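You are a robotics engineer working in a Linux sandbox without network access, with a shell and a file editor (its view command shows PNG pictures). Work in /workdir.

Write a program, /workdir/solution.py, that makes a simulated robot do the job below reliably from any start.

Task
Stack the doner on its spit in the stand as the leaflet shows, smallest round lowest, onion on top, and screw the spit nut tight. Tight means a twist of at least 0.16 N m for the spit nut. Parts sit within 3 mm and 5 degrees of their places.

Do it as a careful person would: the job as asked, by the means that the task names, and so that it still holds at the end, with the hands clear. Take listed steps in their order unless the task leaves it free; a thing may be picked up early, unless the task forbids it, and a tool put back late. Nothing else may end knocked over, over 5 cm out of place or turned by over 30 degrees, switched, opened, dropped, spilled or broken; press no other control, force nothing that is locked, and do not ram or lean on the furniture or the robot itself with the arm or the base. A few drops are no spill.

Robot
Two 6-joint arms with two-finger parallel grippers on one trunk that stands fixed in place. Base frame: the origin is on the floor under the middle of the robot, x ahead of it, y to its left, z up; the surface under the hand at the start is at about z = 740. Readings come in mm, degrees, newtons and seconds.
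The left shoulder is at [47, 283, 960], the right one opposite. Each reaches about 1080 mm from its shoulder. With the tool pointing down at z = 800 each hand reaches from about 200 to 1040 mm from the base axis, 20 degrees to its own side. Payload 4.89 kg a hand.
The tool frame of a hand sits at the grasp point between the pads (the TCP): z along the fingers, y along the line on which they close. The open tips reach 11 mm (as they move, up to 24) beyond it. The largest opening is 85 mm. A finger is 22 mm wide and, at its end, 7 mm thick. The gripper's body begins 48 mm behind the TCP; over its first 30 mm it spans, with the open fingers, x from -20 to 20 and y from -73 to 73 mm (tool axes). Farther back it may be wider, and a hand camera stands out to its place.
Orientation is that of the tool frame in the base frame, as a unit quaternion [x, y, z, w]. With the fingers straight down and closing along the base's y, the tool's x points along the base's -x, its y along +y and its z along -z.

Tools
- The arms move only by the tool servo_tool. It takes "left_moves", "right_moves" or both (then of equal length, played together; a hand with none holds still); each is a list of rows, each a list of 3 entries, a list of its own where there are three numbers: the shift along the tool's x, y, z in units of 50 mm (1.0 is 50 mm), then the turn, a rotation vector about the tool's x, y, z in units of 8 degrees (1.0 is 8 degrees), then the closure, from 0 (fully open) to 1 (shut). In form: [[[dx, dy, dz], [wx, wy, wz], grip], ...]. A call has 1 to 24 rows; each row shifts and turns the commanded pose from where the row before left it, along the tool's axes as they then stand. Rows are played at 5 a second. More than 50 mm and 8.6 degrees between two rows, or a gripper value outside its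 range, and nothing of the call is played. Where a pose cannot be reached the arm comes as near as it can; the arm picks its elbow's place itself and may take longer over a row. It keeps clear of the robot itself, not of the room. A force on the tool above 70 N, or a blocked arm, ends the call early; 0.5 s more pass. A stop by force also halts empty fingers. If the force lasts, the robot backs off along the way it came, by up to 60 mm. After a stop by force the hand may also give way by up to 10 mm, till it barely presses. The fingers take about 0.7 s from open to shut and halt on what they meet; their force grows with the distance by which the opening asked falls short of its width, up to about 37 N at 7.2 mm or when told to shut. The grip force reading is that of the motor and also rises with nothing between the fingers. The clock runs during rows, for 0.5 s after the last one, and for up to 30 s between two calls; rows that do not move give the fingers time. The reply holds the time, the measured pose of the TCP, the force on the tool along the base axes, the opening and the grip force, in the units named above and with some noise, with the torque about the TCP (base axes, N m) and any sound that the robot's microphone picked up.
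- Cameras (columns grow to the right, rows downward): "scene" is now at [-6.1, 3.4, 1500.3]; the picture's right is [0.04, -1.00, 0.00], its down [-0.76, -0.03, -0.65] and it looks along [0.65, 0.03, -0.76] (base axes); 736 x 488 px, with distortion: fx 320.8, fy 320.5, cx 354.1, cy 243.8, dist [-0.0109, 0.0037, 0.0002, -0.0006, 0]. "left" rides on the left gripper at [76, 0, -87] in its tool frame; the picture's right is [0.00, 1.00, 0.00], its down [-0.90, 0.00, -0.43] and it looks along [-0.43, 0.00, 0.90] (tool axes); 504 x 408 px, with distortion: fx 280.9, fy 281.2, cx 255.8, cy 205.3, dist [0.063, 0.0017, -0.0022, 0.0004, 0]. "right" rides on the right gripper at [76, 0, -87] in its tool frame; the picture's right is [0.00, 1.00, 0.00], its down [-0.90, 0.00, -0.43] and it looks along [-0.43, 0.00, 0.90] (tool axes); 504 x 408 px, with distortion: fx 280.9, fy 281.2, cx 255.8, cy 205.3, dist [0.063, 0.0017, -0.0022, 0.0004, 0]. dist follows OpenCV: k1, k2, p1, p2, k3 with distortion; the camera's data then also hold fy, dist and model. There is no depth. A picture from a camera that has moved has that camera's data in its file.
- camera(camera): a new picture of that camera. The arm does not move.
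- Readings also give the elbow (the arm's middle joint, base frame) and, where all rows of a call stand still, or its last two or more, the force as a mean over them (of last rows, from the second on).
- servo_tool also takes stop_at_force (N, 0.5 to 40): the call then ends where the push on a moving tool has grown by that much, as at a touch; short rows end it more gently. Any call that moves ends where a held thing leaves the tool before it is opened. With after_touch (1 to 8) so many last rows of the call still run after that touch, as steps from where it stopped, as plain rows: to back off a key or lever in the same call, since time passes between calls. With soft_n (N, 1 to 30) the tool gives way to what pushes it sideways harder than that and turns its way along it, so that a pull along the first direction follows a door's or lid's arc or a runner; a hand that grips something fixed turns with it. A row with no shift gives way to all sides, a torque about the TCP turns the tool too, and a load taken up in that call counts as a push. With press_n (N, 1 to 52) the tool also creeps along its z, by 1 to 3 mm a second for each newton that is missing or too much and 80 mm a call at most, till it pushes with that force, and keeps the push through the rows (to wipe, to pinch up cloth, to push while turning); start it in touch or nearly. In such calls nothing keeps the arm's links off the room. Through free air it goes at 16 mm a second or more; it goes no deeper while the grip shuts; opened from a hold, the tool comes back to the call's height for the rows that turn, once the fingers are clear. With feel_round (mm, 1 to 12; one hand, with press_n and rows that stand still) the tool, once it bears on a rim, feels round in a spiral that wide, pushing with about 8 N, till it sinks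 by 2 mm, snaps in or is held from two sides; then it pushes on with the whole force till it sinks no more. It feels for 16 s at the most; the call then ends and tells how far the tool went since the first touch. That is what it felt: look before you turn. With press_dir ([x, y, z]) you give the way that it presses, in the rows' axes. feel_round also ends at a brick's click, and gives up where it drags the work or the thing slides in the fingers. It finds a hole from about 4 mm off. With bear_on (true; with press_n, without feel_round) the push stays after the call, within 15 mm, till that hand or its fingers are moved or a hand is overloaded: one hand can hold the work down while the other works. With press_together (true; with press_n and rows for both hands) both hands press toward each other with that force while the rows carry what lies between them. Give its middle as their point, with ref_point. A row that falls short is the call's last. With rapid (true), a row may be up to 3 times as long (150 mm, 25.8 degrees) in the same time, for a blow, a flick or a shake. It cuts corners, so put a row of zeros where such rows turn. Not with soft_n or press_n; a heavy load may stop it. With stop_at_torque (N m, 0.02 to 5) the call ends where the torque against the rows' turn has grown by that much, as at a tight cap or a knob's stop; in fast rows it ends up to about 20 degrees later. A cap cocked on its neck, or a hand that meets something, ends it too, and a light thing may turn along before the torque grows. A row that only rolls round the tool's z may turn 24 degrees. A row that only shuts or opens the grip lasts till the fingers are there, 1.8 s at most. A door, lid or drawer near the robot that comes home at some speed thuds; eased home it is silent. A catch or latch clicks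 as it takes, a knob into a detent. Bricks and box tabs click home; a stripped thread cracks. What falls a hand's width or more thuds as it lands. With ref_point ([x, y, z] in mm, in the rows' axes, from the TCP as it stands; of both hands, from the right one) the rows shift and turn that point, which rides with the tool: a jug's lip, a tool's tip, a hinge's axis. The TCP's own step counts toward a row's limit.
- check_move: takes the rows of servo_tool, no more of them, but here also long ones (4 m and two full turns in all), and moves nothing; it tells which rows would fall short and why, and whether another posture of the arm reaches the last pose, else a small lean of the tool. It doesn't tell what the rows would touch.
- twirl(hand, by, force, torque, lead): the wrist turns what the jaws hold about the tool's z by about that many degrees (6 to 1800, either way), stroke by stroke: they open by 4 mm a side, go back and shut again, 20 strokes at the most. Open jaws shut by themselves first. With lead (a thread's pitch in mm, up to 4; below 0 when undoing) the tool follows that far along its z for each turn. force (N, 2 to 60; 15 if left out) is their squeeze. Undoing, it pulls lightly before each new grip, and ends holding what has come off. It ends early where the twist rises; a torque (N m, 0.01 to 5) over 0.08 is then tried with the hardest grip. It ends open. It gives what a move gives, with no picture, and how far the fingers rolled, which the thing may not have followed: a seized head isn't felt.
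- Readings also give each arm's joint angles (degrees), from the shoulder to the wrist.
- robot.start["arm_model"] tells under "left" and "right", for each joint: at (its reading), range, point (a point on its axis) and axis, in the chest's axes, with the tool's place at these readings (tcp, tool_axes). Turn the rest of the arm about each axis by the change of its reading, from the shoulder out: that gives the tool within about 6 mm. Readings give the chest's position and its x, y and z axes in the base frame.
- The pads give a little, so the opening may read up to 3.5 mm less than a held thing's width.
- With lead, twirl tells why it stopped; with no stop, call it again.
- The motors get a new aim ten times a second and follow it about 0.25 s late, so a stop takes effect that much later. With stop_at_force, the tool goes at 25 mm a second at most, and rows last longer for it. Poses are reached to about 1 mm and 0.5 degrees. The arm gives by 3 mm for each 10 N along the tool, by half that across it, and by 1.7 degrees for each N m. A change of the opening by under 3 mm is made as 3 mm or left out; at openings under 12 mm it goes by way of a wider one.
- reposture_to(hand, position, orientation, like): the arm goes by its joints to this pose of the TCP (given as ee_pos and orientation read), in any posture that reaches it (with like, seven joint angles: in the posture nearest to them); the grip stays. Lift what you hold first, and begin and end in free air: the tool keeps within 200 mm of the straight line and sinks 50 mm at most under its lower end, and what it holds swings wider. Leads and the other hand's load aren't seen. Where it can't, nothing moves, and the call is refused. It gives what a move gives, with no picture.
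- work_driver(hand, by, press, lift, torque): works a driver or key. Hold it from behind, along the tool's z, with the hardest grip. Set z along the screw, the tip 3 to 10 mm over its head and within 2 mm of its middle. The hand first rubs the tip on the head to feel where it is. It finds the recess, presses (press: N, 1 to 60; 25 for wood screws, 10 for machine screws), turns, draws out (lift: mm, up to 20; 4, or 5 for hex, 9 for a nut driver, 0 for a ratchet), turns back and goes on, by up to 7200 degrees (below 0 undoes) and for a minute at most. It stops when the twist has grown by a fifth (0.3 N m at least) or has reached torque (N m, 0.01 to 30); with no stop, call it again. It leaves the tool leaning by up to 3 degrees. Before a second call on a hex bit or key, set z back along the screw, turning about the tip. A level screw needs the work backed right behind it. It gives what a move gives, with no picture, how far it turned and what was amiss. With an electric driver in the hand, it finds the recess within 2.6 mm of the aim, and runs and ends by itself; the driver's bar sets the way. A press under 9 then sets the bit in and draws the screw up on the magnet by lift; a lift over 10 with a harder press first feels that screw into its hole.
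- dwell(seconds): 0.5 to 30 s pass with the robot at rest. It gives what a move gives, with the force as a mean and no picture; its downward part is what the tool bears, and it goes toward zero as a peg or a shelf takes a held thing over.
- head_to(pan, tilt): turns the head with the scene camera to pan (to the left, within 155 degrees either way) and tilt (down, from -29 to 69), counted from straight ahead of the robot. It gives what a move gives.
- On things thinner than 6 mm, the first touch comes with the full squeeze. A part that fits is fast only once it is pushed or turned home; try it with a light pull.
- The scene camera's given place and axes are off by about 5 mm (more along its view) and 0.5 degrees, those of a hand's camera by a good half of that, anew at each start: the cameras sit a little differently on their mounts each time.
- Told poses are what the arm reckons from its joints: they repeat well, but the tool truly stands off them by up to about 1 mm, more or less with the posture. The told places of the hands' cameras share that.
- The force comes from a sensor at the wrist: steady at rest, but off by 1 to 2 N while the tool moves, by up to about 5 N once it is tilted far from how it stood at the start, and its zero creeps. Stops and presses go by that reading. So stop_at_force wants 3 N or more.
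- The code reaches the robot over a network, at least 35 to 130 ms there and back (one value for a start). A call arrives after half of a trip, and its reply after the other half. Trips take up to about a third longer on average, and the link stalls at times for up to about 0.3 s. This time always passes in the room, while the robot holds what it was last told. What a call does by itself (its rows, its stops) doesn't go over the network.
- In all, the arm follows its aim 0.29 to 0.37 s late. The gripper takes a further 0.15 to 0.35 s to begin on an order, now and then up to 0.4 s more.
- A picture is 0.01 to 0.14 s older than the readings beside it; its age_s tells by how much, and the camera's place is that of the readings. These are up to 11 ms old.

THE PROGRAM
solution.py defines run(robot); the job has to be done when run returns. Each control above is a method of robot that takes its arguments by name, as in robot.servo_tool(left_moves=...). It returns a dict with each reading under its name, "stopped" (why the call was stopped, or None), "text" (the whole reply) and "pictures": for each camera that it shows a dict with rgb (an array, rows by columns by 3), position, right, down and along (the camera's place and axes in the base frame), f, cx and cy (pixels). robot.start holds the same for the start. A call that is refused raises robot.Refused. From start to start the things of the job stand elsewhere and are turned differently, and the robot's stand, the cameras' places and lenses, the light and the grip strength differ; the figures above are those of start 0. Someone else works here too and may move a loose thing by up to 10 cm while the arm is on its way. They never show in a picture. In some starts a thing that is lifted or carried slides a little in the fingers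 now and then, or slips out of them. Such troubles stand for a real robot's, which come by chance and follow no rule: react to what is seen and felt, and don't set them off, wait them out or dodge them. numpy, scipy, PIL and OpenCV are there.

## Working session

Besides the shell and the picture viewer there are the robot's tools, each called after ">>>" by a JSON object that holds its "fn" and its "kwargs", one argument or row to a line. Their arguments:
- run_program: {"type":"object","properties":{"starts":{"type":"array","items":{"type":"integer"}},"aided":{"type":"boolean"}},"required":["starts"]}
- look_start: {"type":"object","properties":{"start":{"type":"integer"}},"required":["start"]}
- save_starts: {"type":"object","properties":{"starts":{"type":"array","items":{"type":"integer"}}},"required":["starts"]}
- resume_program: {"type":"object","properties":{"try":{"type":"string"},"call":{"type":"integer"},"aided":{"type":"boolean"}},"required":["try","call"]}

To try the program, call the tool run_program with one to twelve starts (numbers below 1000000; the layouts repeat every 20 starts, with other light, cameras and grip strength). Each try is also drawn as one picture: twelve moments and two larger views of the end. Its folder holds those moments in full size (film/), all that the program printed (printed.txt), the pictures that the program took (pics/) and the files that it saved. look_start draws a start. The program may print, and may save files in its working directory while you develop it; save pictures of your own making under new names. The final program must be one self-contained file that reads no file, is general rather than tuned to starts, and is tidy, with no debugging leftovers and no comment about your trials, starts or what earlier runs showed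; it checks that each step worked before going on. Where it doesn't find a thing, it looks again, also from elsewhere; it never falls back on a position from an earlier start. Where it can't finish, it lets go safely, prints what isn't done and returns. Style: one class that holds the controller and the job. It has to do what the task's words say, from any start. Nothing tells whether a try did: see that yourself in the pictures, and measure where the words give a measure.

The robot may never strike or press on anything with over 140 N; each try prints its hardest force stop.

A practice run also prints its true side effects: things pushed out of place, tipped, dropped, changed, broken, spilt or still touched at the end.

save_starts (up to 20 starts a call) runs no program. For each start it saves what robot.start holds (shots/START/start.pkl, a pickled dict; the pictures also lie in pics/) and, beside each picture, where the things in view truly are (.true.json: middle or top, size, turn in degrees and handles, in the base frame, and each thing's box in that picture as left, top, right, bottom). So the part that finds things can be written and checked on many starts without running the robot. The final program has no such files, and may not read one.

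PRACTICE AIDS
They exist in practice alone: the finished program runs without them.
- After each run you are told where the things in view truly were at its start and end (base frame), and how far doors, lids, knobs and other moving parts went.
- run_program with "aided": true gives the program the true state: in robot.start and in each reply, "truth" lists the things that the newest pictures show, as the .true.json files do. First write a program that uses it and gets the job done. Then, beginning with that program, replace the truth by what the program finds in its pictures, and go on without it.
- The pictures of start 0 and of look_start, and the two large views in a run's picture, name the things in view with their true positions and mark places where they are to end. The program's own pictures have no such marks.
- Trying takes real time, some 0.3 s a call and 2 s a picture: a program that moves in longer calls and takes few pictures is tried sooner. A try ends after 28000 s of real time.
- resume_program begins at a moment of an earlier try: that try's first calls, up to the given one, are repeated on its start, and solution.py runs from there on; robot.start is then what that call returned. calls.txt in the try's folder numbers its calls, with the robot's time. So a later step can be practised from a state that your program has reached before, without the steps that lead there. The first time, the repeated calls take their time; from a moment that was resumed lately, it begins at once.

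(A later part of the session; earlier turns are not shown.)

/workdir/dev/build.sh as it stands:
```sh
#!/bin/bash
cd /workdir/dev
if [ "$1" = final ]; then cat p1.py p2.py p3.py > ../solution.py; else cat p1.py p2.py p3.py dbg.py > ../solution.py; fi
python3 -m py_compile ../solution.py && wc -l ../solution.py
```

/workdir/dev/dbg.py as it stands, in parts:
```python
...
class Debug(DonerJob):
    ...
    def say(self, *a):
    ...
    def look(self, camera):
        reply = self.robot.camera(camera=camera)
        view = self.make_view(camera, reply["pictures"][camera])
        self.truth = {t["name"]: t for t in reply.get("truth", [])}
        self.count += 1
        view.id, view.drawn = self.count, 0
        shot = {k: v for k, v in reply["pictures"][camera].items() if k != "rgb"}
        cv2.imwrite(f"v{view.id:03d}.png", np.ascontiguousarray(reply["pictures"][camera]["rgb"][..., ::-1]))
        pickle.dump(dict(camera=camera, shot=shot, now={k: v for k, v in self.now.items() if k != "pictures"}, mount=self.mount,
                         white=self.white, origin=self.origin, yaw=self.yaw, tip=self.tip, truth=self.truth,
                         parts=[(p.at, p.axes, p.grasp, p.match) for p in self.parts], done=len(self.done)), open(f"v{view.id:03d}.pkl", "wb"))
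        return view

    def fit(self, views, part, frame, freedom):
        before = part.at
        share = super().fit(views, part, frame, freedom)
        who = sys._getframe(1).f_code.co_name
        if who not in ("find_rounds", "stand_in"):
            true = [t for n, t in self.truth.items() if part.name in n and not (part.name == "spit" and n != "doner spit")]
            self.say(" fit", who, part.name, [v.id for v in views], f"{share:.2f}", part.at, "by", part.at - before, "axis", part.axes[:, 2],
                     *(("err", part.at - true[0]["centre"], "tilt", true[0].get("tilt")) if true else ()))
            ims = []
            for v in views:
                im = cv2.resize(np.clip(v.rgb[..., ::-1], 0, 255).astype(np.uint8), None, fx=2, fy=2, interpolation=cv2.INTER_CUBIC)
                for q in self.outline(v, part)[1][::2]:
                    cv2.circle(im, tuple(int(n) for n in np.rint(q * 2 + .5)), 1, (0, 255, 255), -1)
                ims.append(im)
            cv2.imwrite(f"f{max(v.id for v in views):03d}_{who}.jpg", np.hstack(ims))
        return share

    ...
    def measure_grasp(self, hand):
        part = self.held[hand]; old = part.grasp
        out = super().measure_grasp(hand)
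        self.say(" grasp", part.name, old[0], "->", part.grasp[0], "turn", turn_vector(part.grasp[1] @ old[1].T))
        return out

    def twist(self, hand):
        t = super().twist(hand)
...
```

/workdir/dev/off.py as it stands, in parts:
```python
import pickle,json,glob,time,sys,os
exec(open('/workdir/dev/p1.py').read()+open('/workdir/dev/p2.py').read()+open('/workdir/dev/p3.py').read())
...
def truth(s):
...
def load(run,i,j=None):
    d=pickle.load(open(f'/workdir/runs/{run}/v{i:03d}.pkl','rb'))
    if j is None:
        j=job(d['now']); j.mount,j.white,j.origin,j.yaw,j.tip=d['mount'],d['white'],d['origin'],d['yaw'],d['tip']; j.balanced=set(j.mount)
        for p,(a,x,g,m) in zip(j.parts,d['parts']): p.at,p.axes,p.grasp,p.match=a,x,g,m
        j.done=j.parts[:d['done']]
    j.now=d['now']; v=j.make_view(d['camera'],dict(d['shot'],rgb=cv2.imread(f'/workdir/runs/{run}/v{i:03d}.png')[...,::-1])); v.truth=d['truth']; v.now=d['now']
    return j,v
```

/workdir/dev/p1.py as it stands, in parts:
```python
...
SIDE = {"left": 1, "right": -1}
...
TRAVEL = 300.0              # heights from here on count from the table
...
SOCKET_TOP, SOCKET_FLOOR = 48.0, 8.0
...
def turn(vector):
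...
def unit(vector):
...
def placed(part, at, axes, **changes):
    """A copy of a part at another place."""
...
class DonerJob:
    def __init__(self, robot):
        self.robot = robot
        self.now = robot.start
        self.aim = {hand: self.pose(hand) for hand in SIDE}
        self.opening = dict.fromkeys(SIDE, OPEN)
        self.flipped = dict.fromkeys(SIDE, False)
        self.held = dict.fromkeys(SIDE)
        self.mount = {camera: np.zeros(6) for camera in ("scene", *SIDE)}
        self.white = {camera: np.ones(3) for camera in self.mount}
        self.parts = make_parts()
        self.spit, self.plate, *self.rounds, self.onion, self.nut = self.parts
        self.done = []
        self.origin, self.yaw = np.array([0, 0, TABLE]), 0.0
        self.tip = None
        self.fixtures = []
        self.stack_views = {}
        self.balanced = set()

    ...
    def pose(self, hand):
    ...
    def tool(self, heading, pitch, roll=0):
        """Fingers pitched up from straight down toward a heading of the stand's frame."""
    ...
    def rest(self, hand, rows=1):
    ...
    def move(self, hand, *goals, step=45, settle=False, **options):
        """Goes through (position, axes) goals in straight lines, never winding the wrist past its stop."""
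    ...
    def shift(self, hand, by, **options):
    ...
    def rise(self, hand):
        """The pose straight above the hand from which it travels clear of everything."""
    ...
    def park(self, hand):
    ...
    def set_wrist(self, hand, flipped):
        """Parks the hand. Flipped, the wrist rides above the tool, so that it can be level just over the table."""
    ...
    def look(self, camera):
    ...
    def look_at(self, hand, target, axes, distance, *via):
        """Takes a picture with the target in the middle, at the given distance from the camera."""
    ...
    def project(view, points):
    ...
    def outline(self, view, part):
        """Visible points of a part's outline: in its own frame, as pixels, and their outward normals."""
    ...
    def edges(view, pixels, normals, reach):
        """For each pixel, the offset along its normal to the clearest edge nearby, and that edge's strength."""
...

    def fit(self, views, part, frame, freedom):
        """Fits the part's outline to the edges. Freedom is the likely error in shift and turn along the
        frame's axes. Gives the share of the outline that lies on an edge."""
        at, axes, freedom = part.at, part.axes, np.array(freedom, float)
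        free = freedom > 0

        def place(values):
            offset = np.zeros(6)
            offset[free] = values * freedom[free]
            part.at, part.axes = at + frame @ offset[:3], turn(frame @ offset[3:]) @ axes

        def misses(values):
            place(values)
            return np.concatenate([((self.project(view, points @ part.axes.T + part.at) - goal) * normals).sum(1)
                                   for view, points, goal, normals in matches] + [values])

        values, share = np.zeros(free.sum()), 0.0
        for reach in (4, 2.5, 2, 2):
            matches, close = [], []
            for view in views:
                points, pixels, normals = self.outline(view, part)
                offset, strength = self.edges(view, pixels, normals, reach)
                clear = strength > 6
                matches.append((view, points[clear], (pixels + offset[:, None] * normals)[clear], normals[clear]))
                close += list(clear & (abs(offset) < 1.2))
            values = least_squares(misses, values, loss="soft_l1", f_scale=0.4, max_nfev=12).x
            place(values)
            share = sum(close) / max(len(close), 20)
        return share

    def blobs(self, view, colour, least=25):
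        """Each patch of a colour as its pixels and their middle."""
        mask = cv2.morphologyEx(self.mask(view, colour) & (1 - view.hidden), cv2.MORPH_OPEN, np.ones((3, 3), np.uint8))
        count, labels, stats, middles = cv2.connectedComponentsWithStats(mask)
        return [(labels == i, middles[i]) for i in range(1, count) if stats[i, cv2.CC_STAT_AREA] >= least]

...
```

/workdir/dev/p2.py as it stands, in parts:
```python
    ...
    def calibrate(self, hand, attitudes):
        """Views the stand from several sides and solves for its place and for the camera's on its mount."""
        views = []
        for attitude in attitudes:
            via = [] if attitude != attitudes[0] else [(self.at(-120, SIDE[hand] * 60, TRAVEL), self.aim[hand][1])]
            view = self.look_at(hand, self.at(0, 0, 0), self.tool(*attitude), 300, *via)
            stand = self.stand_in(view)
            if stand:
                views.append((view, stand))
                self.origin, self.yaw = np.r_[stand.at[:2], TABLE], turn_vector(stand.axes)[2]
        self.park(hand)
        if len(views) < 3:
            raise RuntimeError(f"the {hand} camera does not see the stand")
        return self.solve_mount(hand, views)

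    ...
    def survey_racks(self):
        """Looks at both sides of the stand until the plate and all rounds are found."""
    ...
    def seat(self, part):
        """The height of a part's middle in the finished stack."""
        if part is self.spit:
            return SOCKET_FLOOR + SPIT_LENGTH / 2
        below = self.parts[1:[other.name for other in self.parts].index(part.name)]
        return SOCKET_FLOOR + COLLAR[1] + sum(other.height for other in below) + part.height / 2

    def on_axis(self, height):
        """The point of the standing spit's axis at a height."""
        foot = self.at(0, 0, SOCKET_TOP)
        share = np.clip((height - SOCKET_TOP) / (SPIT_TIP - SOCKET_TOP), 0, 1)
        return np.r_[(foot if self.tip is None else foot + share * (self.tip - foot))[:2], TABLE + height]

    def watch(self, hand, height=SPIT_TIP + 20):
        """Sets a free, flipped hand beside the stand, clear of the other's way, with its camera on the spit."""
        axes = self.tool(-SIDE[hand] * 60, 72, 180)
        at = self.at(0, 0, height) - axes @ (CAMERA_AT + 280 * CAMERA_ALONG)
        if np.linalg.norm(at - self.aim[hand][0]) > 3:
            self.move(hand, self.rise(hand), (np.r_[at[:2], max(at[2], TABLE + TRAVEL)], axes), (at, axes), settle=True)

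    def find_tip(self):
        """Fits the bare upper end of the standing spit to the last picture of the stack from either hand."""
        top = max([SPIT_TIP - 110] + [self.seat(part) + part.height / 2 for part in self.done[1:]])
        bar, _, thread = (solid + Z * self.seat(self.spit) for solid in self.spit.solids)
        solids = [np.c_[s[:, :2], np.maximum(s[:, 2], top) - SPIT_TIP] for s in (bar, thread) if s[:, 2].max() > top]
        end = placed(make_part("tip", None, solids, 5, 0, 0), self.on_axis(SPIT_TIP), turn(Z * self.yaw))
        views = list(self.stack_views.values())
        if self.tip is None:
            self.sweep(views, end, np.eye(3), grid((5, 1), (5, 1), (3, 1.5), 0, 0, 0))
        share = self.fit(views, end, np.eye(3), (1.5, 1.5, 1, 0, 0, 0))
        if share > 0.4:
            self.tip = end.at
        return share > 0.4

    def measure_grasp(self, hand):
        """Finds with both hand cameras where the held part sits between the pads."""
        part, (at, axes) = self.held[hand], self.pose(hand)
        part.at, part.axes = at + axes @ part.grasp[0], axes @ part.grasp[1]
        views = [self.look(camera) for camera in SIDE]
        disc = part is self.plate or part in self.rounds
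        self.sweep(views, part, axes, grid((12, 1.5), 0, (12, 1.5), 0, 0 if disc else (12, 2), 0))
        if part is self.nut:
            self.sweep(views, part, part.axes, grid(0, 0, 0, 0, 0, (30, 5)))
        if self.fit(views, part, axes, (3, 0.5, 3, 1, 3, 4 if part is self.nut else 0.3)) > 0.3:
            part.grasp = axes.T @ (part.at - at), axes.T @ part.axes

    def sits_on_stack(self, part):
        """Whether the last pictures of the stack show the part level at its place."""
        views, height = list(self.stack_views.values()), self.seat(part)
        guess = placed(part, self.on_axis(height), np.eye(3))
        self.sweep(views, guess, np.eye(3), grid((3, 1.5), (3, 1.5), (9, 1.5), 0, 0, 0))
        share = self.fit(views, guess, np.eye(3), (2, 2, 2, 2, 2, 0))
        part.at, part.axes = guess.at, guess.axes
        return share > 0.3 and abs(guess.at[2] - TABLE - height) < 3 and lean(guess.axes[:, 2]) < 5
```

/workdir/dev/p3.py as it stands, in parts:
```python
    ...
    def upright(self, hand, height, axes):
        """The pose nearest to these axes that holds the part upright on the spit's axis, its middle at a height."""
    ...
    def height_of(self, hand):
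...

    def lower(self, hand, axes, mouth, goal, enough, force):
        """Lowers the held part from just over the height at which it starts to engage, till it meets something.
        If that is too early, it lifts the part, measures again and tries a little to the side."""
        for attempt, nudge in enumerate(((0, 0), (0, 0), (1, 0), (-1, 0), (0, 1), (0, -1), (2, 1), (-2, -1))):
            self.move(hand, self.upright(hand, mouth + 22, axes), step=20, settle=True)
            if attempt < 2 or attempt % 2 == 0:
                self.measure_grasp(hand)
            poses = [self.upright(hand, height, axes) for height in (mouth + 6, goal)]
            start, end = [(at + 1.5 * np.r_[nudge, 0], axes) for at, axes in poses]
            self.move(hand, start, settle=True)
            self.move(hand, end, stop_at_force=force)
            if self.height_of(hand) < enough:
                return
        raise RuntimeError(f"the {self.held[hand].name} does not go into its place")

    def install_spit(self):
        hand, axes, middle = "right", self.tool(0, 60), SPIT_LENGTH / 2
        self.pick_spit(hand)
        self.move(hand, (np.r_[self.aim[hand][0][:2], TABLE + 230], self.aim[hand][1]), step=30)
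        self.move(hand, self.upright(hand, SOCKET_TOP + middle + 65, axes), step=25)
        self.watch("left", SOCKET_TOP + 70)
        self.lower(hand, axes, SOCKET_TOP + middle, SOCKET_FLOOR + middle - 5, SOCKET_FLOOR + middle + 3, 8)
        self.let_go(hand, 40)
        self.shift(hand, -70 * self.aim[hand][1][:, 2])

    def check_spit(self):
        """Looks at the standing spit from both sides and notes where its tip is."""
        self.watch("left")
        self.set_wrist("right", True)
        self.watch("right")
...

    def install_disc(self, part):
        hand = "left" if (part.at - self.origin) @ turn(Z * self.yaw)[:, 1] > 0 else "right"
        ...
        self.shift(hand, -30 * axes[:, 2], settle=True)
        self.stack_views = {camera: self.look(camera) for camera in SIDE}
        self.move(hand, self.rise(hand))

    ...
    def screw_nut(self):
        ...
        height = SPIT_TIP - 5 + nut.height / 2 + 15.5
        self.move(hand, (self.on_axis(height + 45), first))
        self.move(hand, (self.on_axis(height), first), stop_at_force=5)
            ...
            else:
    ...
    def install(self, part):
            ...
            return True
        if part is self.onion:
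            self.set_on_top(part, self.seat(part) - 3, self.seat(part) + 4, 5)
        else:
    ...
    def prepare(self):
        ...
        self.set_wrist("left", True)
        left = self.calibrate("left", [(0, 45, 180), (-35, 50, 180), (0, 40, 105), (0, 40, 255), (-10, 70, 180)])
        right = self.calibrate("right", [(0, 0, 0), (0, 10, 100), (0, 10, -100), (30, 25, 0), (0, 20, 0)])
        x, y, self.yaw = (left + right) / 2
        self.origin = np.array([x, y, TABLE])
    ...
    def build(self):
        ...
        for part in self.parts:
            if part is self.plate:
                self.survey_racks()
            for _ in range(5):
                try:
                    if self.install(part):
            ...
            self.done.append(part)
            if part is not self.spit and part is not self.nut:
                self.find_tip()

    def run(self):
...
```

View /workdir/v/a.png

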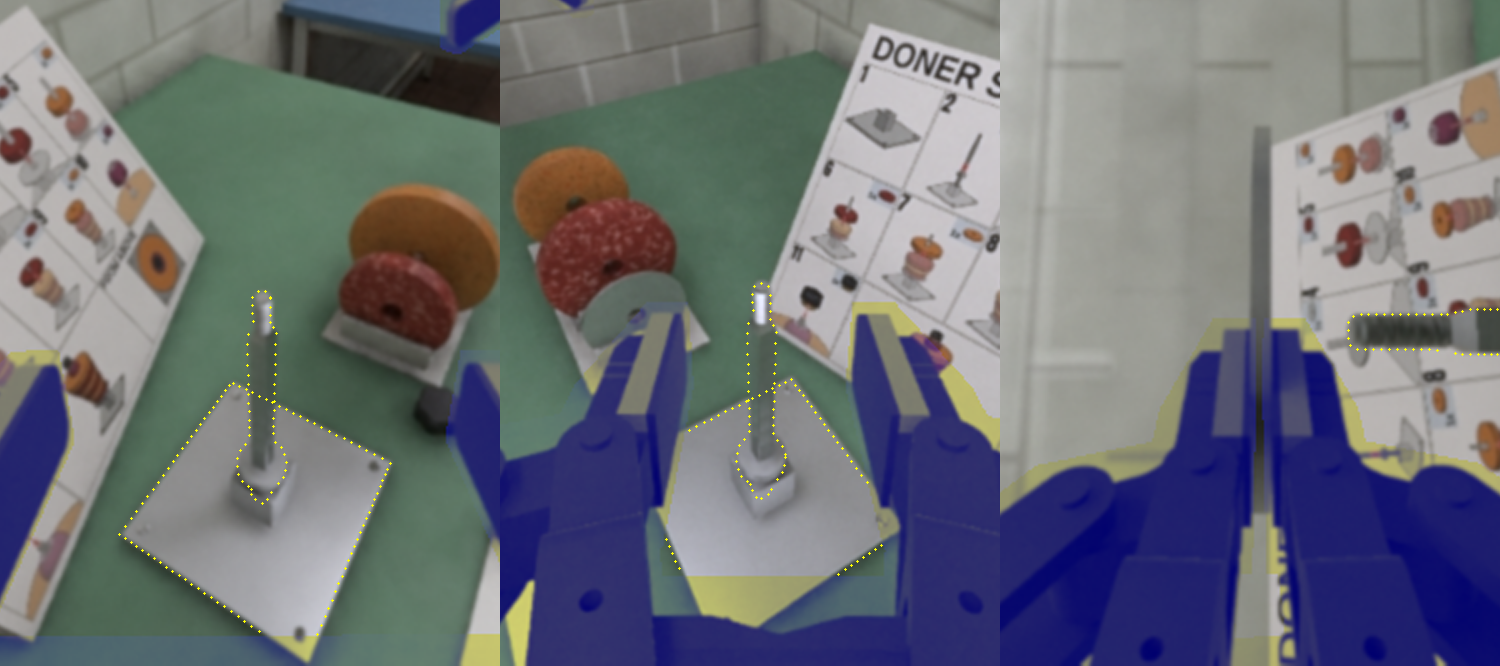

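```bash
cd /workdir/dev; python3 - <<'E'
s=open('p1.py').read()
a=s.index('    def fit(self'); b=s.index('    def blobs')
s=s[:a]+'''    def fit(self, views, part, frame, freedom):
        """Fits the part's outline to the edges. Freedom is the likely error in shift and turn along the frame's
        axes; of several pictures each may be off by a pixel. Gives the share of the outline that lies on an edge."""
        at, axes, freedom = part.at, part.axes, np.array(freedom, float)
        doubt = 1.0 if len(views) > 1 else 0.0

        def place(values):
            offset = values[:6] * freedom
            part.at, part.axes = at + frame @ offset[:3], turn(frame @ offset[3:]) @ axes
            return doubt * values[6:].reshape(-1, 2)

        def misses(values):
            return np.concatenate([((self.project(view, points @ part.axes.T + part.at) + bias - goal) * normals).sum(1)
                                   for bias, (view, points, goal, normals) in zip(place(values), matches)] + [values])

        values, close = np.zeros(6 + 2 * len(views)), []
        for reach in (4, 3, 2, 2):
            matches, close = [], []
            for view, bias in zip(views, place(values)):
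                points, pixels, normals = self.outline(view, part)
                offset, strength = self.edges(view, pixels + bias, normals, reach)
                clear = strength > 6
                matches.append((view, points[clear], (pixels + bias + offset[:, None] * normals)[clear], normals[clear]))
                close += list(clear & (abs(offset) < 1.2))
            values = least_squares(misses, values, loss="soft_l1", f_scale=0.4, max_nfev=12).x
        place(values)
        return sum(close) / max(len(close), 20)

'''+s[b:]
s=s.replace("        self.tip = None\n","")
open('p1.py','w').write(s)

s=open('p2.py').read()
s=s.replace('''        for attitude in attitudes:
            via = [] if attitude != attitudes[0] else [(self.at(-120, SIDE[hand] * 60, TRAVEL), self.aim[hand][1])]
            view = self.look_at(hand, self.at(0, 0, 0), self.tool(*attitude), 300, *via)
''','''        self.move(hand, self.rise(hand), (self.at(-120, SIDE[hand] * 60, TRAVEL), self.aim[hand][1]))
        for *attitude, distance in attitudes:
            view = self.look_at(hand, self.at(0, 0, 20), self.tool(*attitude), distance)
''')
a=s.index('    def on_axis'); b=s.index('    def watch')
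s=s[:a]+s[b:]
a=s.index('    def find_tip'); b=s.index('    def measure_grasp')
s=s[:a]+s[b:]
s=s.replace('''        views, height = list(self.stack_views.values()), self.seat(part)
        guess = placed(part, self.on_axis(height), np.eye(3))
''','''        views, height = self.stack_views, self.seat(part)
        guess = placed(part, self.at(0, 0, height), turn(Z * self.yaw), sunk=SOCKET_TOP)
''')
open('p2.py','w').write(s)

s=open('p3.py').read()
s=s.replace("self.on_axis(height)","self.at(0, 0, height)").replace("self.on_axis(height + 45)","self.at(0, 0, height + 45)")
s=s.replace("self.stack_views = {camera: self.look(camera) for camera in SIDE}","self.stack_views = [self.look(camera) for camera in SIDE]")
a=s.index('    def check_spit'); b=s.index('    def install_disc')
s=s[:a]+s[b:]
s=s.replace('''        self.shift(hand, -70 * self.aim[hand][1][:, 2])
''','''        self.shift(hand, -70 * self.aim[hand][1][:, 2], settle=True)
        self.stack_views = [self.look(camera) for camera in SIDE]
''')
s=s.replace('''        if part is self.spit:
            self.install_spit()
            return self.check_spit()
        if part is self.nut:''','''        if part is self.nut:''')
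s=s.replace('''        if part is self.onion:
            self.set_on_top''','''        if part is self.spit:
            self.install_spit()
        elif part is self.onion:
            self.set_on_top''')
s=s.replace('''            if part is not self.spit and part is not self.nut:
                self.find_tip()
''','')
s=s.replace('''            if part is self.plate:
                self.survey_racks()''','''            if part is self.plate:
                self.park("left")
                self.set_wrist("right", True)
                self.survey_racks()''')
s=s.replace('''        left = self.calibrate("left", [(0, 45, 180), (-35, 50, 180), (0, 40, 105), (0, 40, 255), (-10, 70, 180)])
        right = self.calibrate("right", [(0, 0, 0), (0, 10, 100), (0, 10, -100), (30, 25, 0), (0, 20, 0)])
''','''        left = self.calibrate("left", [(0, 45, 180, 340), (0, 45, 180, 170), (0, 40, 100, 200), (0, 40, 100, 340),
                                       (-35, 55, 180, 260), (0, 40, 260, 340), (0, 40, 260, 200)])
        right = self.calibrate("right", [(0, 0, 0, 340), (0, 0, 0, 170), (0, 10, 100, 180), (0, 10, 100, 340),
                                         (30, 25, 0, 260), (0, 10, -100, 340), (0, 10, -100, 180)])
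''')
a=s.index('    def lower'); b=s.index('    def install_spit')
s=s[:a]+'''    def push_on(self, hand):
        self.rest(hand, 2)
        return np.array(self.now[hand + "_contact_force"])

    def lower(self, hand, axes, mouth, goal, enough, force):
        """Lowers the held part from the height at which it starts to engage till it meets something. If it jams
        on the way, it follows the sideways push; if it lands on the mouth, it is measured again."""
        for nudge in ((0, 0), (0, 0), (1, 0), (-1, 0), (0, 1), (0, -1), (1.5, 1.5), (-1.5, -1.5)):
            self.move(hand, self.upright(hand, mouth + 22, axes), step=20, settle=True)
            self.measure_grasp(hand)
            at, axes = self.upright(hand, mouth + 6, axes)
            self.move(hand, (at + 1.5 * np.r_[nudge, 0], axes), settle=True)
            for _ in range(5):
                self.shift(hand, Z * (goal - self.height_of(hand)), stop_at_force=force)
                if self.height_of(hand) < enough:
                    return
                if self.height_of(hand) > mouth - 3:
                    break
                push = self.push_on(hand)
                self.shift(hand, 8 * Z)
                push = (push - self.push_on(hand)) * (1, 1, 0)
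                self.shift(hand, unit(push) * min(1.5, 0.6 * np.linalg.norm(push)))
            self.shift(hand, Z * (mouth + 6 - self.height_of(hand)), step=8)
        raise RuntimeError(f"the {self.held[hand].name} does not go into its place")

'''+s[b:]
open('p3.py','w').write(s)

s=open('dbg.py').read()
s=s.replace("tip=self.tip, ","")
s=s.replace('''        return out

    def twist''','''        true = [t for n, t in self.truth.items() if part.name in n and not (part.name == "spit" and n != "doner spit")]
        if true and CHEAT:
            at, axes = self.pose(hand)
            err = part.at - true[0]["centre"]
            if np.linalg.norm(err[:2]) > 1.5:
                part.grasp = axes.T @ (np.array(true[0]["centre"]) - at), part.grasp[1]
                self.say(" CHEAT", err)
        return out

    def twist''').replace("import pickle,","CHEAT = True\nimport pickle,")
open('dbg.py','w').write(s)
s=open('off.py').read()
s=s.replace("j.origin,j.yaw,j.tip=d['mount'],d['white'],d['origin'],d['yaw'],d['tip']","j.origin,j.yaw=d['mount'],d['white'],d['origin'],d['yaw']")
open('off.py','w').write(s)
E
sed -i 's/self.stack_views = {}/self.stack_views = []/' p1.py; grep -n "on_axis\|self.tip" p*.py; ./build.sh
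```

```text
1072 ../solution.py
```

>>> {"fn": "run_program", "kwargs": {
  "starts": [3,8,19],
  "aided": true
}}

```text
start 3: the program ran to its end; ended at 451 s after 280 calls; force stops 0; side effects: none; picture: runs/011_start3/film.png
truly, at the start (base frame, mm): doner spit middle [498.0, -2.0, 768.0], turned 90.0 degrees; spit plate middle [647.0, 191.0, 795.0], turned 0.0 degrees; small lamb round middle [647.0, 315.0, 789.0], turned 0.0 degrees; small chicken round middle [649.0, -317.0, 795.0], turned 0.0 degrees; medium lamb round middle [648.0, -193.0, 801.0], turned 0.0 degrees; medium chicken round middle [647.0, 377.0, 807.0], turned 0.0 degrees; large lamb round middle [647.0, 253.0, 813.0], turned 0.0 degrees; large chicken round middle [649.0, -255.0, 819.0], turned 0.0 degrees; cored onion half middle [525.0, -369.0, 753.0], turned 94.0 degrees; spit nut middle [579.0, -134.0, 754.0], turned -151.0 degrees; leaflet middle [923.0, -1.0, 873.0], turned -71.0 degrees
truly, at the end (base frame, mm): doner spit middle [678.0, 7.0, 865.0], turned 0.0 degrees; spit plate middle [679.0, 7.0, 806.0], turned 24.0 degrees; small lamb round middle [680.0, 7.0, 819.0], turned 32.0 degrees; small chicken round middle [679.0, 6.0, 841.0], turned -32.0 degrees; medium lamb round middle [678.0, 6.0, 863.0], turned -23.0 degrees; medium chicken round middle [678.0, 6.0, 885.0], turned 16.0 degrees; large lamb round middle [677.0, 8.0, 907.0], turned 2.0 degrees; large chicken round middle [677.0, 6.0, 929.0], turned 2.0 degrees; cored onion half middle [677.0, 7.0, 953.0], turned 95.0 degrees; spit nut middle [678.0, 7.0, 991.0], turned -92.0 degrees
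6]  grasp onion [0.33 0.   9.3 ] -> [-0.97 -0.11 10.83] turn [ 0.17 -3.   -0.01]
[ 389.5   547]    right lower [676.8, 7.4, 1011.9] F [0.6, -0.5, 0.6] T [0.07, 0.09, 0.01] w 51.6 12.3 
[ 392.6   558]    right shift [677.0, 7.1, 962.2] F [1.1, -0.7, 1.7] T [0.11, 0.07, 0.01] w 51.6 12.7 stopped in row 2 (right hand): the force on the tool changed by as much as was asked; the commanded pose now l
[ 395.4   568]  fit sits_on_stack onion [65, 66] 0.91 [676.29   7.02 954.81] by [-0.03 -0.2   1.81] axis [-0.08 -0.    1.  ] err [-0.71  0.02  1.81] tilt 0
[ 395.4   568] ===== nut [ 572.72 -125.31  753.7 ] 0.82
[ 400.0   571]  fit pick_loose nut [67] 1.00 [ 578.92 -133.73  753.7 ] by [-1.04 -0.07  0.  ] axis [0. 0. 1.] err [-0.08  0.27 -0.3 ] tilt 0
[ 403.2   574]  fit pick_loose nut [68] 0.84 [ 578.97 -133.09  753.7 ] by [-0.28  0.69  0.  ] axis [0. 0. 1.] err [-0.03  0.91 -0.3 ] tilt 0
[ 407.1   576]    right take [579.3, -132.5, 768.9] F [0.9, -0.3, 0.3] T [0.04, 0.13, 0.0] w 58.1 0.0 
[ 411.5   581]    right shift [578.8, -132.6, 808.8] F [0.4, -1.0, -0.3] T [0.14, 0.05, 0.0] w 42.0 24.4 
[ 413.8   583]    right shift [579.6, -132.2, 1040.1] F [0.5, 0.0, -0.6] T [0.01, 0.07, -0.01] w 42.0 24.8 
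[ 416.3   587]    right set_on_top [678.1, 7.1, 1045.2] F [0.8, -0.3, -0.7] T [0.04, 0.11, 0.0] w 42.0 24.6 
[ 417.4   588]    right lower [678.2, 7.2, 1032.7] F [0.5, -1.0, 1.0] T [0.14, 0.08, 0.01] w 42.0 24.5 
[ 417.4   589]  fit measure_grasp nut [69, 70] 0.89 [ 678.99    7.24 1016.2 ] by [-0.96 -0.04  1.71] axis [-0.02 -0.    1.  ] err [-0.01  0.24 -1.8 ] tilt 0
[ 417.4   589]  grasp nut [-0.32 -0.   15.2 ] -> [-0.86 -0.03 16.49] turn [-0.31 -0.9   1.23]
[ 418.8   590]    right lower [677.7, 7.0, 1018.2] F [0.6, -0.4, 0.4] T [0.06, 0.07, 0.0] w 42.0 24.7 
[ 420.3   596]    right shift [677.5, 7.4, 1005.8] F [0.2, 0.1, 0.9] T [0.04, 0.03, 0.01] w 42.0 24.8 stopped in row 1 (right hand): the force on the tool changed by as much as was asked; the commanded pose now l
[ 428.5   606]    right screw_nut [678.8, 5.3, 1046.5] F [0.5, -0.3, -0.1] T [0.04, 0.07, 0.0] w 60.0 0.0 
the nut is not on the spit; trying again
[ 437.7   612]    right park [508.6, -373.6, 1059.5] F [0.1, 0.3, -0.1] T [-0.04, 0.03, -0.01] w 0.0 18.1 
[ 437.7   612] ===== nut [ 678.99    7.24 1016.2 ] 0.7
[ 443.6   617]    right approach [678.6, 7.3, 1039.2] F [0.3, -0.4, 0.3] T [0.06, 0.03, 0.0] w 0.0 18.7 
stopping: the right hand did not get to its goal: out of reach
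not done: nut
[ 451.1   622] end

start 8: the program ran to its end; ended at 180 s after 113 calls; force stops 0; side effects: none; picture: runs/011_start8/film.png
truly, at the start (base frame, mm): doner spit middle [458.0, -23.0, 768.0], turned 91.0 degrees; spit plate middle [605.0, 171.0, 795.0], turned 1.0 degrees; small lamb round middle [604.0, 295.0, 789.0], turned 1.0 degrees; small chicken round middle [611.0, -337.0, 795.0], turned 1.0 degrees; medium lamb round middle [610.0, -213.0, 801.0], turned 1.0 degrees; medium chicken round middle [603.0, 357.0, 807.0], turned 1.0 degrees; large lamb round middle [605.0, 233.0, 813.0], turned 1.0 degrees; large chicken round middle [611.0, -275.0, 819.0], turned 1.0 degrees; cored onion half middle [780.0, -37.0, 753.0], turned -129.0 degrees; spit nut middle [452.0, -186.0, 754.0], turned -93.0 degrees; leaflet middle [967.0, -67.0, 873.0], turned -82.0 degrees
truly, at the end (base frame, mm): doner spit middle [637.0, -12.0, 865.0], turned 1.0 degrees; spit plate middle [637.0, -12.0, 806.0], turned 25.0 degrees; small lamb round middle [637.0, -11.0, 819.0], turned 31.0 degrees; small chicken round middle [611.0, -337.0, 795.0], turned 1.0 degrees; medium lamb round middle [610.0, -213.0, 801.0], turned 1.0 degrees; medium chicken round middle [603.0, 357.0, 807.0], turned 1.0 degrees; large lamb round middle [605.0, 233.0, 813.0], turned 1.0 degrees; large chicken round middle [611.0, -275.0, 819.0], turned 1.0 degrees; cored onion half middle [780.0, -37.0, 753.0], turned -129.0 degrees; spit nut middle [452.0, -186.0, 754.0], turned -93.0 degrees
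.1, -5.0, -3.0] T [0.02, -0.01, 0.95] w 4.0 25.2 
[ 120.6   144]  fit measure_grasp plate [27, 28] 0.95 [ 641.55   -4.72 1004.92] by [ 2.12  4.61 -0.45] axis [-0.01  0.01 -1.  ] err [ 2.55  8.28 -1.08] tilt 179
[ 120.6   144]  grasp plate [-0.39  0.   45.89] -> [-8.39  0.46 45.05] turn [-0.32  0.08  0.08]
[ 120.6   144]  CHEAT [ 2.55  8.28 -1.08]
[ 121.9   145]    left lower [598.0, 15.3, 988.6] F [-4.2, -5.1, -2.5] T [0.06, 0.05, 0.97] w 4.0 25.3 
[ 129.7   156]    left shift [598.9, 14.5, 810.8] F [-4.5, -5.0, -2.5] T [0.06, 0.06, 0.97] w 4.0 24.9 
[ 136.7   164]  fit sits_on_stack plate [29, 30] 0.85 [637.66  -8.16 805.43] by [ 0.04  0.35 -0.57] axis [0. 0. 1.] err [ 0.66  2.84 -0.57] tilt 180
[ 136.7   164] ===== small lamb round [601.19 295.17 789.  ] 0.98
[ 142.1   168]  fit pick_disc small lamb round [31] 0.85 [601.4  295.62 789.  ] by [ 0.22 -0.29  0.  ] axis [ 0.01 -1.   -0.  ] err [-2.6   0.62  0.  ] tilt 90
[ 145.9   170]    left take [561.1, 295.0, 799.8] F [-3.3, -3.0, -0.1] T [0.11, -0.14, 0.44] w 30.8 0.0 
[ 149.5   175]    left shift [560.9, 295.2, 834.6] F [-3.3, -3.1, -1.8] T [0.12, -0.15, 0.43] w 20.4 27.6 
[ 152.1   178]    left install_disc [560.7, 295.4, 1039.6] F [-3.4, -3.1, -2.1] T [0.11, -0.19, 0.45] w 20.4 27.8 
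[ 156.5   185]    left install_disc [604.8, 12.1, 1032.3] F [-4.5, -4.5, -1.7] T [0.01, -0.03, 0.9] w 20.4 28.1 
[ 157.5   187]    left lower [604.4, 12.2, 1014.3] F [-4.1, -4.8, -1.4] T [0.03, 0.01, 0.91] w 20.8 27.3 
[ 157.5   188]  fit measure_grasp small lamb round [32, 33] 0.76 [ 649.05   -0.86 1014.05] by [ 2.39 11.93  0.11] axis [-0.  0. -1.] err [ 8.05 12.14 -0.95] tilt 180
[ 157.5   188]  grasp small lamb round [ 0.01 -0.   41.51] -> [-14.21  -0.12  44.3 ] turn [ 0.07 -1.64  0.01]
[ 157.5   188]  CHEAT [ 8.05 12.14 -0.95]
[ 158.8   189]    left lower [601.6, 14.1, 998.2] F [-4.2, -5.1, -1.7] T [0.03, -0.02, 0.95] w 20.8 27.9 
[ 166.6   200]    left shift [602.4, 13.1, 830.5] F [-3.7, -5.9, 1.2] T [-0.03, -0.11, 0.98] w 20.0 27.6 stopped in row 4 (left hand): the force on the tool changed by as much as was asked; the commanded pose now li
[ 173.6   209]  fit sits_on_stack small lamb round [34, 35] 0.78 [640.22  -7.9  815.2 ] by [ 1.1   3.61 -5.3 ] axis [0.03 0.05 1.  ] err [ 3.22  3.1  -3.8 ] tilt 180
stopping: the small lamb round does not sit in its place
not done: small lamb round, small chicken round, medium lamb round, medium chicken round, large lamb round, large chicken round, onion, nut
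[ 179.9   214] end

start 19: the program ran to its end; ended at 30 s after 18 calls; force stops 0; side effects: none; picture: runs/011_start19/film.png
truly, at the start (base frame, mm): doner spit middle [478.0, 27.0, 768.0], turned 89.0 degrees; spit plate middle [633.0, 216.0, 795.0], turned -1.0 degrees; small lamb round middle [636.0, 340.0, 789.0], turned -1.0 degrees; small chicken round middle [620.0, -292.0, 795.0], turned -1.0 degrees; medium lamb round middle [623.0, -168.0, 801.0], turned -1.0 degrees; medium chicken round middle [638.0, 402.0, 807.0], turned -1.0 degrees; large lamb round middle [634.0, 278.0, 813.0], turned -1.0 degrees; large chicken round middle [622.0, -230.0, 819.0], turned -1.0 degrees; cored onion half middle [472.0, -163.0, 753.0], turned 46.0 degrees; spit nut middle [560.0, 16.0, 754.0], turned -85.0 degrees
truly, at the end (base frame, mm): doner spit middle [478.0, 27.0, 768.0], turned 89.0 degrees; spit plate middle [633.0, 216.0, 795.0], turned -1.0 degrees; small lamb round middle [636.0, 340.0, 789.0], turned -1.0 degrees; small chicken round middle [620.0, -292.0, 795.0], turned -1.0 degrees; medium lamb round middle [623.0, -168.0, 801.0], turned -1.0 degrees; medium chicken round middle [638.0, 402.0, 807.0], turned -1.0 degrees; large lamb round middle [634.0, 278.0, 813.0], turned -1.0 degrees; large chicken round middle [622.0, -230.0, 819.0], turned -1.0 degrees; cored onion half middle [472.0, -163.0, 753.0], turned 46.0 degrees; spit nut middle [560.0, 16.0, 754.0], turned -85.0 degrees
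stopping: the left hand did not get to its goal: out of reach
not done: spit, plate, small lamb round, small chicken round, medium lamb round, medium chicken round, large lamb round, large chicken round, onion, nut
[  30.1    36] end
```

```bash
cd /workdir/runs; for s in 3 8 19; do echo == $s; grep -a "mount\| fit \|CHEAT\|SOUND\|stopping" 011_start$s/printed.txt | cut -c1-175; done; tail -22 011_start19/calls.txt | cut -c1-150
```

```text
== 3
[  28.9    29] mount left 7 [677.44   7.08   0.1 ] [-0.28 -1.97 -1.05  0.02  0.24  0.13]
[  52.7    57] mount right 7 [678.2    7.36   0.35] [-2.12  1.43 -3.19  0.19  0.31 -0.42]
[  56.6    64]  fit pick_spit spit [18] 0.76 [499.2   -1.35 764.55] by [ 1.38 -0.07 -3.45] axis [ 0.01 -1.    0.  ] err [ 1.2   0.65 -3.45] tilt 90
[  62.5    69]  fit pick_spit spit [18, 19] 0.88 [498.24  -0.81 766.52] by [-0.96  0.55  1.97] axis [ 0. -1.  0.] err [ 0.24  1.19 -1.48] tilt 90
[  80.8    93]  fit measure_grasp spit [20, 21] 0.94 [677.19   6.83 926.98] by [ 1.84 -0.22 -1.07] axis [-0. -0.  1.] err [ 1.19 -0.17 -0.02] tilt 0
[  88.1   105]  fit sits_on_stack spit [22, 23] 0.91 [679.57   7.3  864.09] by [ 1.76  0.08 -0.91] axis [-0.01  0.    1.  ] err [ 1.57  0.3  -0.91] tilt 0
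[ 109.0   122]  fit pick_disc plate [26] 0.97 [646.4  190.41 795.  ] by [ 0.  -0.2  0. ] axis [ 0.   -1.    0.02] err [-0.6  -0.59  0.  ] tilt 90
[ 124.3   143]  fit measure_grasp plate [27, 28] 0.91 [ 681.6    10.32 1004.81] by [-0.19  3.35 -1.2 ] axis [-0.02  0.   -1.  ] err [ 2.6   3.32 -1.19] tilt 179
[ 124.3   143]  CHEAT [ 2.6   3.32 -1.19]
[ 141.2   164]  fit sits_on_stack plate [29, 30] 0.86 [679.29  10.33 804.98] by [-1.52  0.1   0.48] axis [ 0.01 -0.01  1.  ] err [ 2.29  2.33 -1.02] tilt 180
[ 146.6   168]  fit pick_disc small lamb round [31] 0.79 [645.77 315.   789.  ] by [ 1.52 -0.31  0.  ] axis [ 0. -1.  0.] err [-1.23 -0.    0.  ] tilt 90
[ 162.4   189]  fit measure_grasp small lamb round [32, 33] 0.69 [ 689.23   10.52 1013.65] by [ 1.78  4.69 -0.96] axis [-0.03 -0.02 -1.  ] err [11.23  3.52 -1.35] tilt 180
[ 162.4   189]  CHEAT [11.23  3.52 -1.35]
[ 179.1   210]  fit sits_on_stack small lamb round [34, 35] 0.92 [682.1   11.75 816.78] by [ 4.29  3.03 -2.22] axis [0. 0. 1.] err [ 6.1   4.75 -2.22] tilt 180
[ 187.3   217]  fit pick_disc small chicken round [36] 0.93 [ 648.86 -316.45  795.  ] by [ 0.21 -0.08  0.  ] axis [ 0.   -1.   -0.01] err [-0.14  0.55  0.  ] tilt 90
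[ 202.7   239]  fit measure_grasp small chicken round [37, 38] 0.52 [ 693.27    1.72 1015.25] by [ 1.14 -5.63 -0.67] axis [-0.   -0.01  1.  ] err [15.27 -5.28 -0.75] tilt 1
[ 202.7   239]  CHEAT [15.27 -5.28 -0.75]
[ 218.2   265]  fit sits_on_stack small chicken round [39, 40] 0.94 [683.89   6.4  840.24] by [ 6.07 -0.82 -0.76] axis [0.03 0.01 1.  ] err [ 6.89 -0.6  -0.76] tilt 0
[ 223.7   270]  fit pick_disc medium lamb round [41] 0.88 [ 649.   -192.69  801.  ] by [ 1.45 -0.45  0.  ] axis [ 0. -1.  0.] err [1.   0.31 0.  ] tilt 90
[ 239.2   291]  fit measure_grasp medium lamb round [42, 43] 0.61 [ 687.43    5.71 1012.95] by [-4.71 -0.37 -2.39] axis [ 0.04 -0.01  1.  ] err [10.43 -1.29 -2.05] tilt 0
[ 239.2   291]  CHEAT [10.43 -1.29 -2.05]
[ 253.6   321]  fit sits_on_stack medium lamb round [44, 45] 0.84 [672.28   5.95 862.73] by [-7.03  0.23 -0.27] axis [-0.01  0.01  1.  ] err [-4.72 -1.05 -0.27] tilt 0
[ 261.6   328]  fit pick_disc medium chicken round [46] 0.77 [647.83 377.12 807.  ] by [ 2.41 -0.14  0.  ] axis [ 0. -1. -0.] err [0.83 0.12 0.  ] tilt 90
[ 276.8   349]  fit measure_grasp medium chicken round [47, 48] 0.52 [ 689.84    8.22 1014.19] by [-1.44  2.49 -0.02] axis [ 0.02 -0.01 -1.  ] err [12.84  0.22  0.19] tilt 180
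[ 276.8   349]  CHEAT [12.84  0.22  0.19]
[ 290.5   388]  fit sits_on_stack medium chicken round [49, 50] 0.85 [675.21  11.41 884.21] by [-4.1   4.19  0.71] axis [ 0.03 -0.01  1.  ] err [-1.79  4.41 -0.79] tilt 180
[ 296.0   392]  fit pick_disc large lamb round [51] 0.66 [646.1  253.42 813.  ] by [ 0.95 -0.19  0.  ] axis [ 0. -1. -0.] err [-0.9   0.42  0.  ] tilt 90
[ 311.7   411]  fit measure_grasp large lamb round [52, 53] 0.68 [ 689.06   11.22 1008.82] by [-3.54  3.39 -6.05] axis [-0.07 -0.   -1.  ] err [10.06  4.22 -6.18] tilt 180
[ 311.7   411]  CHEAT [10.06  4.22 -6.18]
[ 324.0   447]  fit sits_on_stack large lamb round [54, 55] 0.82 [682.7   11.08 905.63] by [4.88 0.86 0.13] axis [ 0.01 -0.    1.  ] err [ 5.7   3.08 -1.37] tilt 180
[ 331.8   454]  fit pick_disc large chicken round [56] 0.80 [ 649.79 -254.34  819.  ] by [0.17 0.31 0.  ] axis [ 0. -1. -0.] err [0.79 0.66 0.  ] tilt 90
[ 347.2   474]  fit measure_grasp large chicken round [57, 58] 0.65 [ 694.31    8.66 1013.88] by [ 6.44 -0.19 -2.04] axis [0.01 0.01 1.  ] err [16.31  2.66 -1.12] tilt 0
[ 347.2   474]  CHEAT [16.31  2.66 -1.12]
[ 358.8   518]  fit sits_on_stack large chicken round [59, 60] 0.94 [681.71   4.23 929.06] by [ 3.89 -1.49  0.06] axis [0.01 0.01 1.  ] err [ 4.71 -1.77  0.06] tilt 0
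[ 369.6   526]  fit pick_loose onion [61] 1.00 [ 524.56 -369.57  753.  ] by [-0.98 -0.26  0.  ] axis [0. 0. 1.] err [-0.44 -0.57  0.  ] tilt 0
[ 372.8   529]  fit pick_loose onion [62] 0.82 [ 524.53 -369.31  753.  ] by [-0.08  0.29  0.  ] axis [0. 0. 1.] err [-0.47 -0.31  0.  ] tilt 0
[ 388.0   546]  fit measure_grasp onion [63, 64] 0.88 [ 679.22    8.09 1014.96] by [-1.7  -0.12  1.47] axis [-0.05  0.    1.  ] err [ 1.22  0.09 -1.04] tilt 0
[ 395.4   568]  fit sits_on_stack onion [65, 66] 0.91 [676.29   7.02 954.81] by [-0.03 -0.2   1.81] axis [-0.08 -0.    1.  ] err [-0.71  0.02  1.81] tilt 0
[ 400.0   571]  fit pick_loose nut [67] 1.00 [ 578.92 -133.73  753.7 ] by [-1.04 -0.07  0.  ] axis [0. 0. 1.] err [-0.08  0.27 -0.3 ] tilt 0
[ 403.2   574]  fit pick_loose nut [68] 0.84 [ 578.97 -133.09  753.7 ] by [-0.28  0.69  0.  ] axis [0. 0. 1.] err [-0.03  0.91 -0.3 ] tilt 0
[ 417.4   589]  fit measure_grasp nut [69, 70] 0.89 [ 678.99    7.24 1016.2 ] by [-0.96 -0.04  1.71] axis [-0.02 -0.    1.  ] err [-0.01  0.24 -1.8 ] tilt 0
stopping: the right hand did not get to its goal: out of reach
== 8
[  28.4    34] mount left 7 [637.34 -11.7    0.62] [-1.43  0.96  2.19  0.39  0.17  0.13]
[  51.5    64] mount right 7 [637.9  -11.33   0.71] [-2.05 -0.73  2.97  0.07 -0.1  -0.04]
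[  55.4    70]  fit pick_spit spit [18] 0.78 [458.17 -22.38 766.16] by [ 2.54  1.64 -1.84] axis [ 0.01 -1.    0.  ] err [ 0.17  0.62 -1.84] tilt 90
[  61.1    75]  fit pick_spit spit [18, 19] 0.86 [458.12 -22.11 766.05] by [-0.04  0.27 -0.11] axis [ 0.01 -1.    0.  ] err [ 0.12  0.89 -1.95] tilt 90
[  78.5    98]  fit measure_grasp spit [20, 21] 0.92 [636.89 -12.35 925.98] by [ 0.68 -0.23 -1.74] axis [0.01 0.   1.  ] err [ 0.89  0.65 -1.02] tilt 1
[  85.3   107]  fit sits_on_stack spit [22, 23] 0.96 [639.21 -12.34 864.07] by [ 1.59 -0.83 -0.93] axis [-0. -0.  1.] err [ 1.21  0.66 -0.93] tilt 0
[ 105.7   124]  fit pick_disc plate [26] 1.00 [604.15 171.44 795.  ] by [-0.    0.24  0.  ] axis [ 0.01 -1.    0.01] err [-0.85  0.44  0.  ] tilt 90
[ 120.6   144]  fit measure_grasp plate [27, 28] 0.95 [ 641.55   -4.72 1004.92] by [ 2.12  4.61 -0.45] axis [-0.01  0.01 -1.  ] err [ 2.55  8.28 -1.08] tilt 179
[ 120.6   144]  CHEAT [ 2.55  8.28 -1.08]
[ 136.7   164]  fit sits_on_stack plate [29, 30] 0.85 [637.66  -8.16 805.43] by [ 0.04  0.35 -0.57] axis [0. 0. 1.] err [ 0.66  2.84 -0.57] tilt 180
[ 142.1   168]  fit pick_disc small lamb round [31] 0.85 [601.4  295.62 789.  ] by [ 0.22 -0.29  0.  ] axis [ 0.01 -1.   -0.  ] err [-2.6   0.62  0.  ] tilt 90
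[ 157.5   188]  fit measure_grasp small lamb round [32, 33] 0.76 [ 649.05   -0.86 1014.05] by [ 2.39 11.93  0.11] axis [-0.  0. -1.] err [ 8.05 12.14 -0.95] tilt 180
[ 157.5   188]  CHEAT [ 8.05 12.14 -0.95]
[ 173.6   209]  fit sits_on_stack small lamb round [34, 35] 0.78 [640.22  -7.9  815.2 ] by [ 1.1   3.61 -5.3 ] axis [0.03 0.05 1.  ] err [ 3.22  3.1  -3.8 ] tilt 180
stopping: the small lamb round does not sit in its place
== 19
stopping: the left hand did not get to its goal: out of reach
1 0.1 s camera
2 2.1 s servo_tool
3 6.0 s reposture_to
4 8.6 s servo_tool
5 10.1 s servo_tool
6 10.2 s camera
7 12.1 s servo_tool
8 12.2 s camera
9 15.2 s servo_tool
10 15.3 s camera
11 17.2 s servo_tool
12 17.3 s camera
13 20.9 s servo_tool
14 21.1 s camera
15 23.5 s servo_tool
16 24.8 s servo_tool
17 28.0 s servo_tool
18 30.1 s servo_tool
```

```bash
cd /workdir/runs/011_start3; python3 - <<'E'
import cv2,numpy as np
rows=[]
for f in ('f028_measure_grasp','f033_measure_grasp','f038_measure_grasp','f040_sits_on_stack'):
    a=cv2.imread(f+'.jpg'); rows.append(cv2.resize(np.hstack([a[60:816,200:800],a[60:816,1208:1808]]),None,fx=.62,fy=.62,interpolation=cv2.INTER_AREA))
cv2.imwrite('/workdir/v/a.png',np.vstack([np.hstack(rows[:2]),np.hstack(rows[2:])]))
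E
```

```text
(no output)
```

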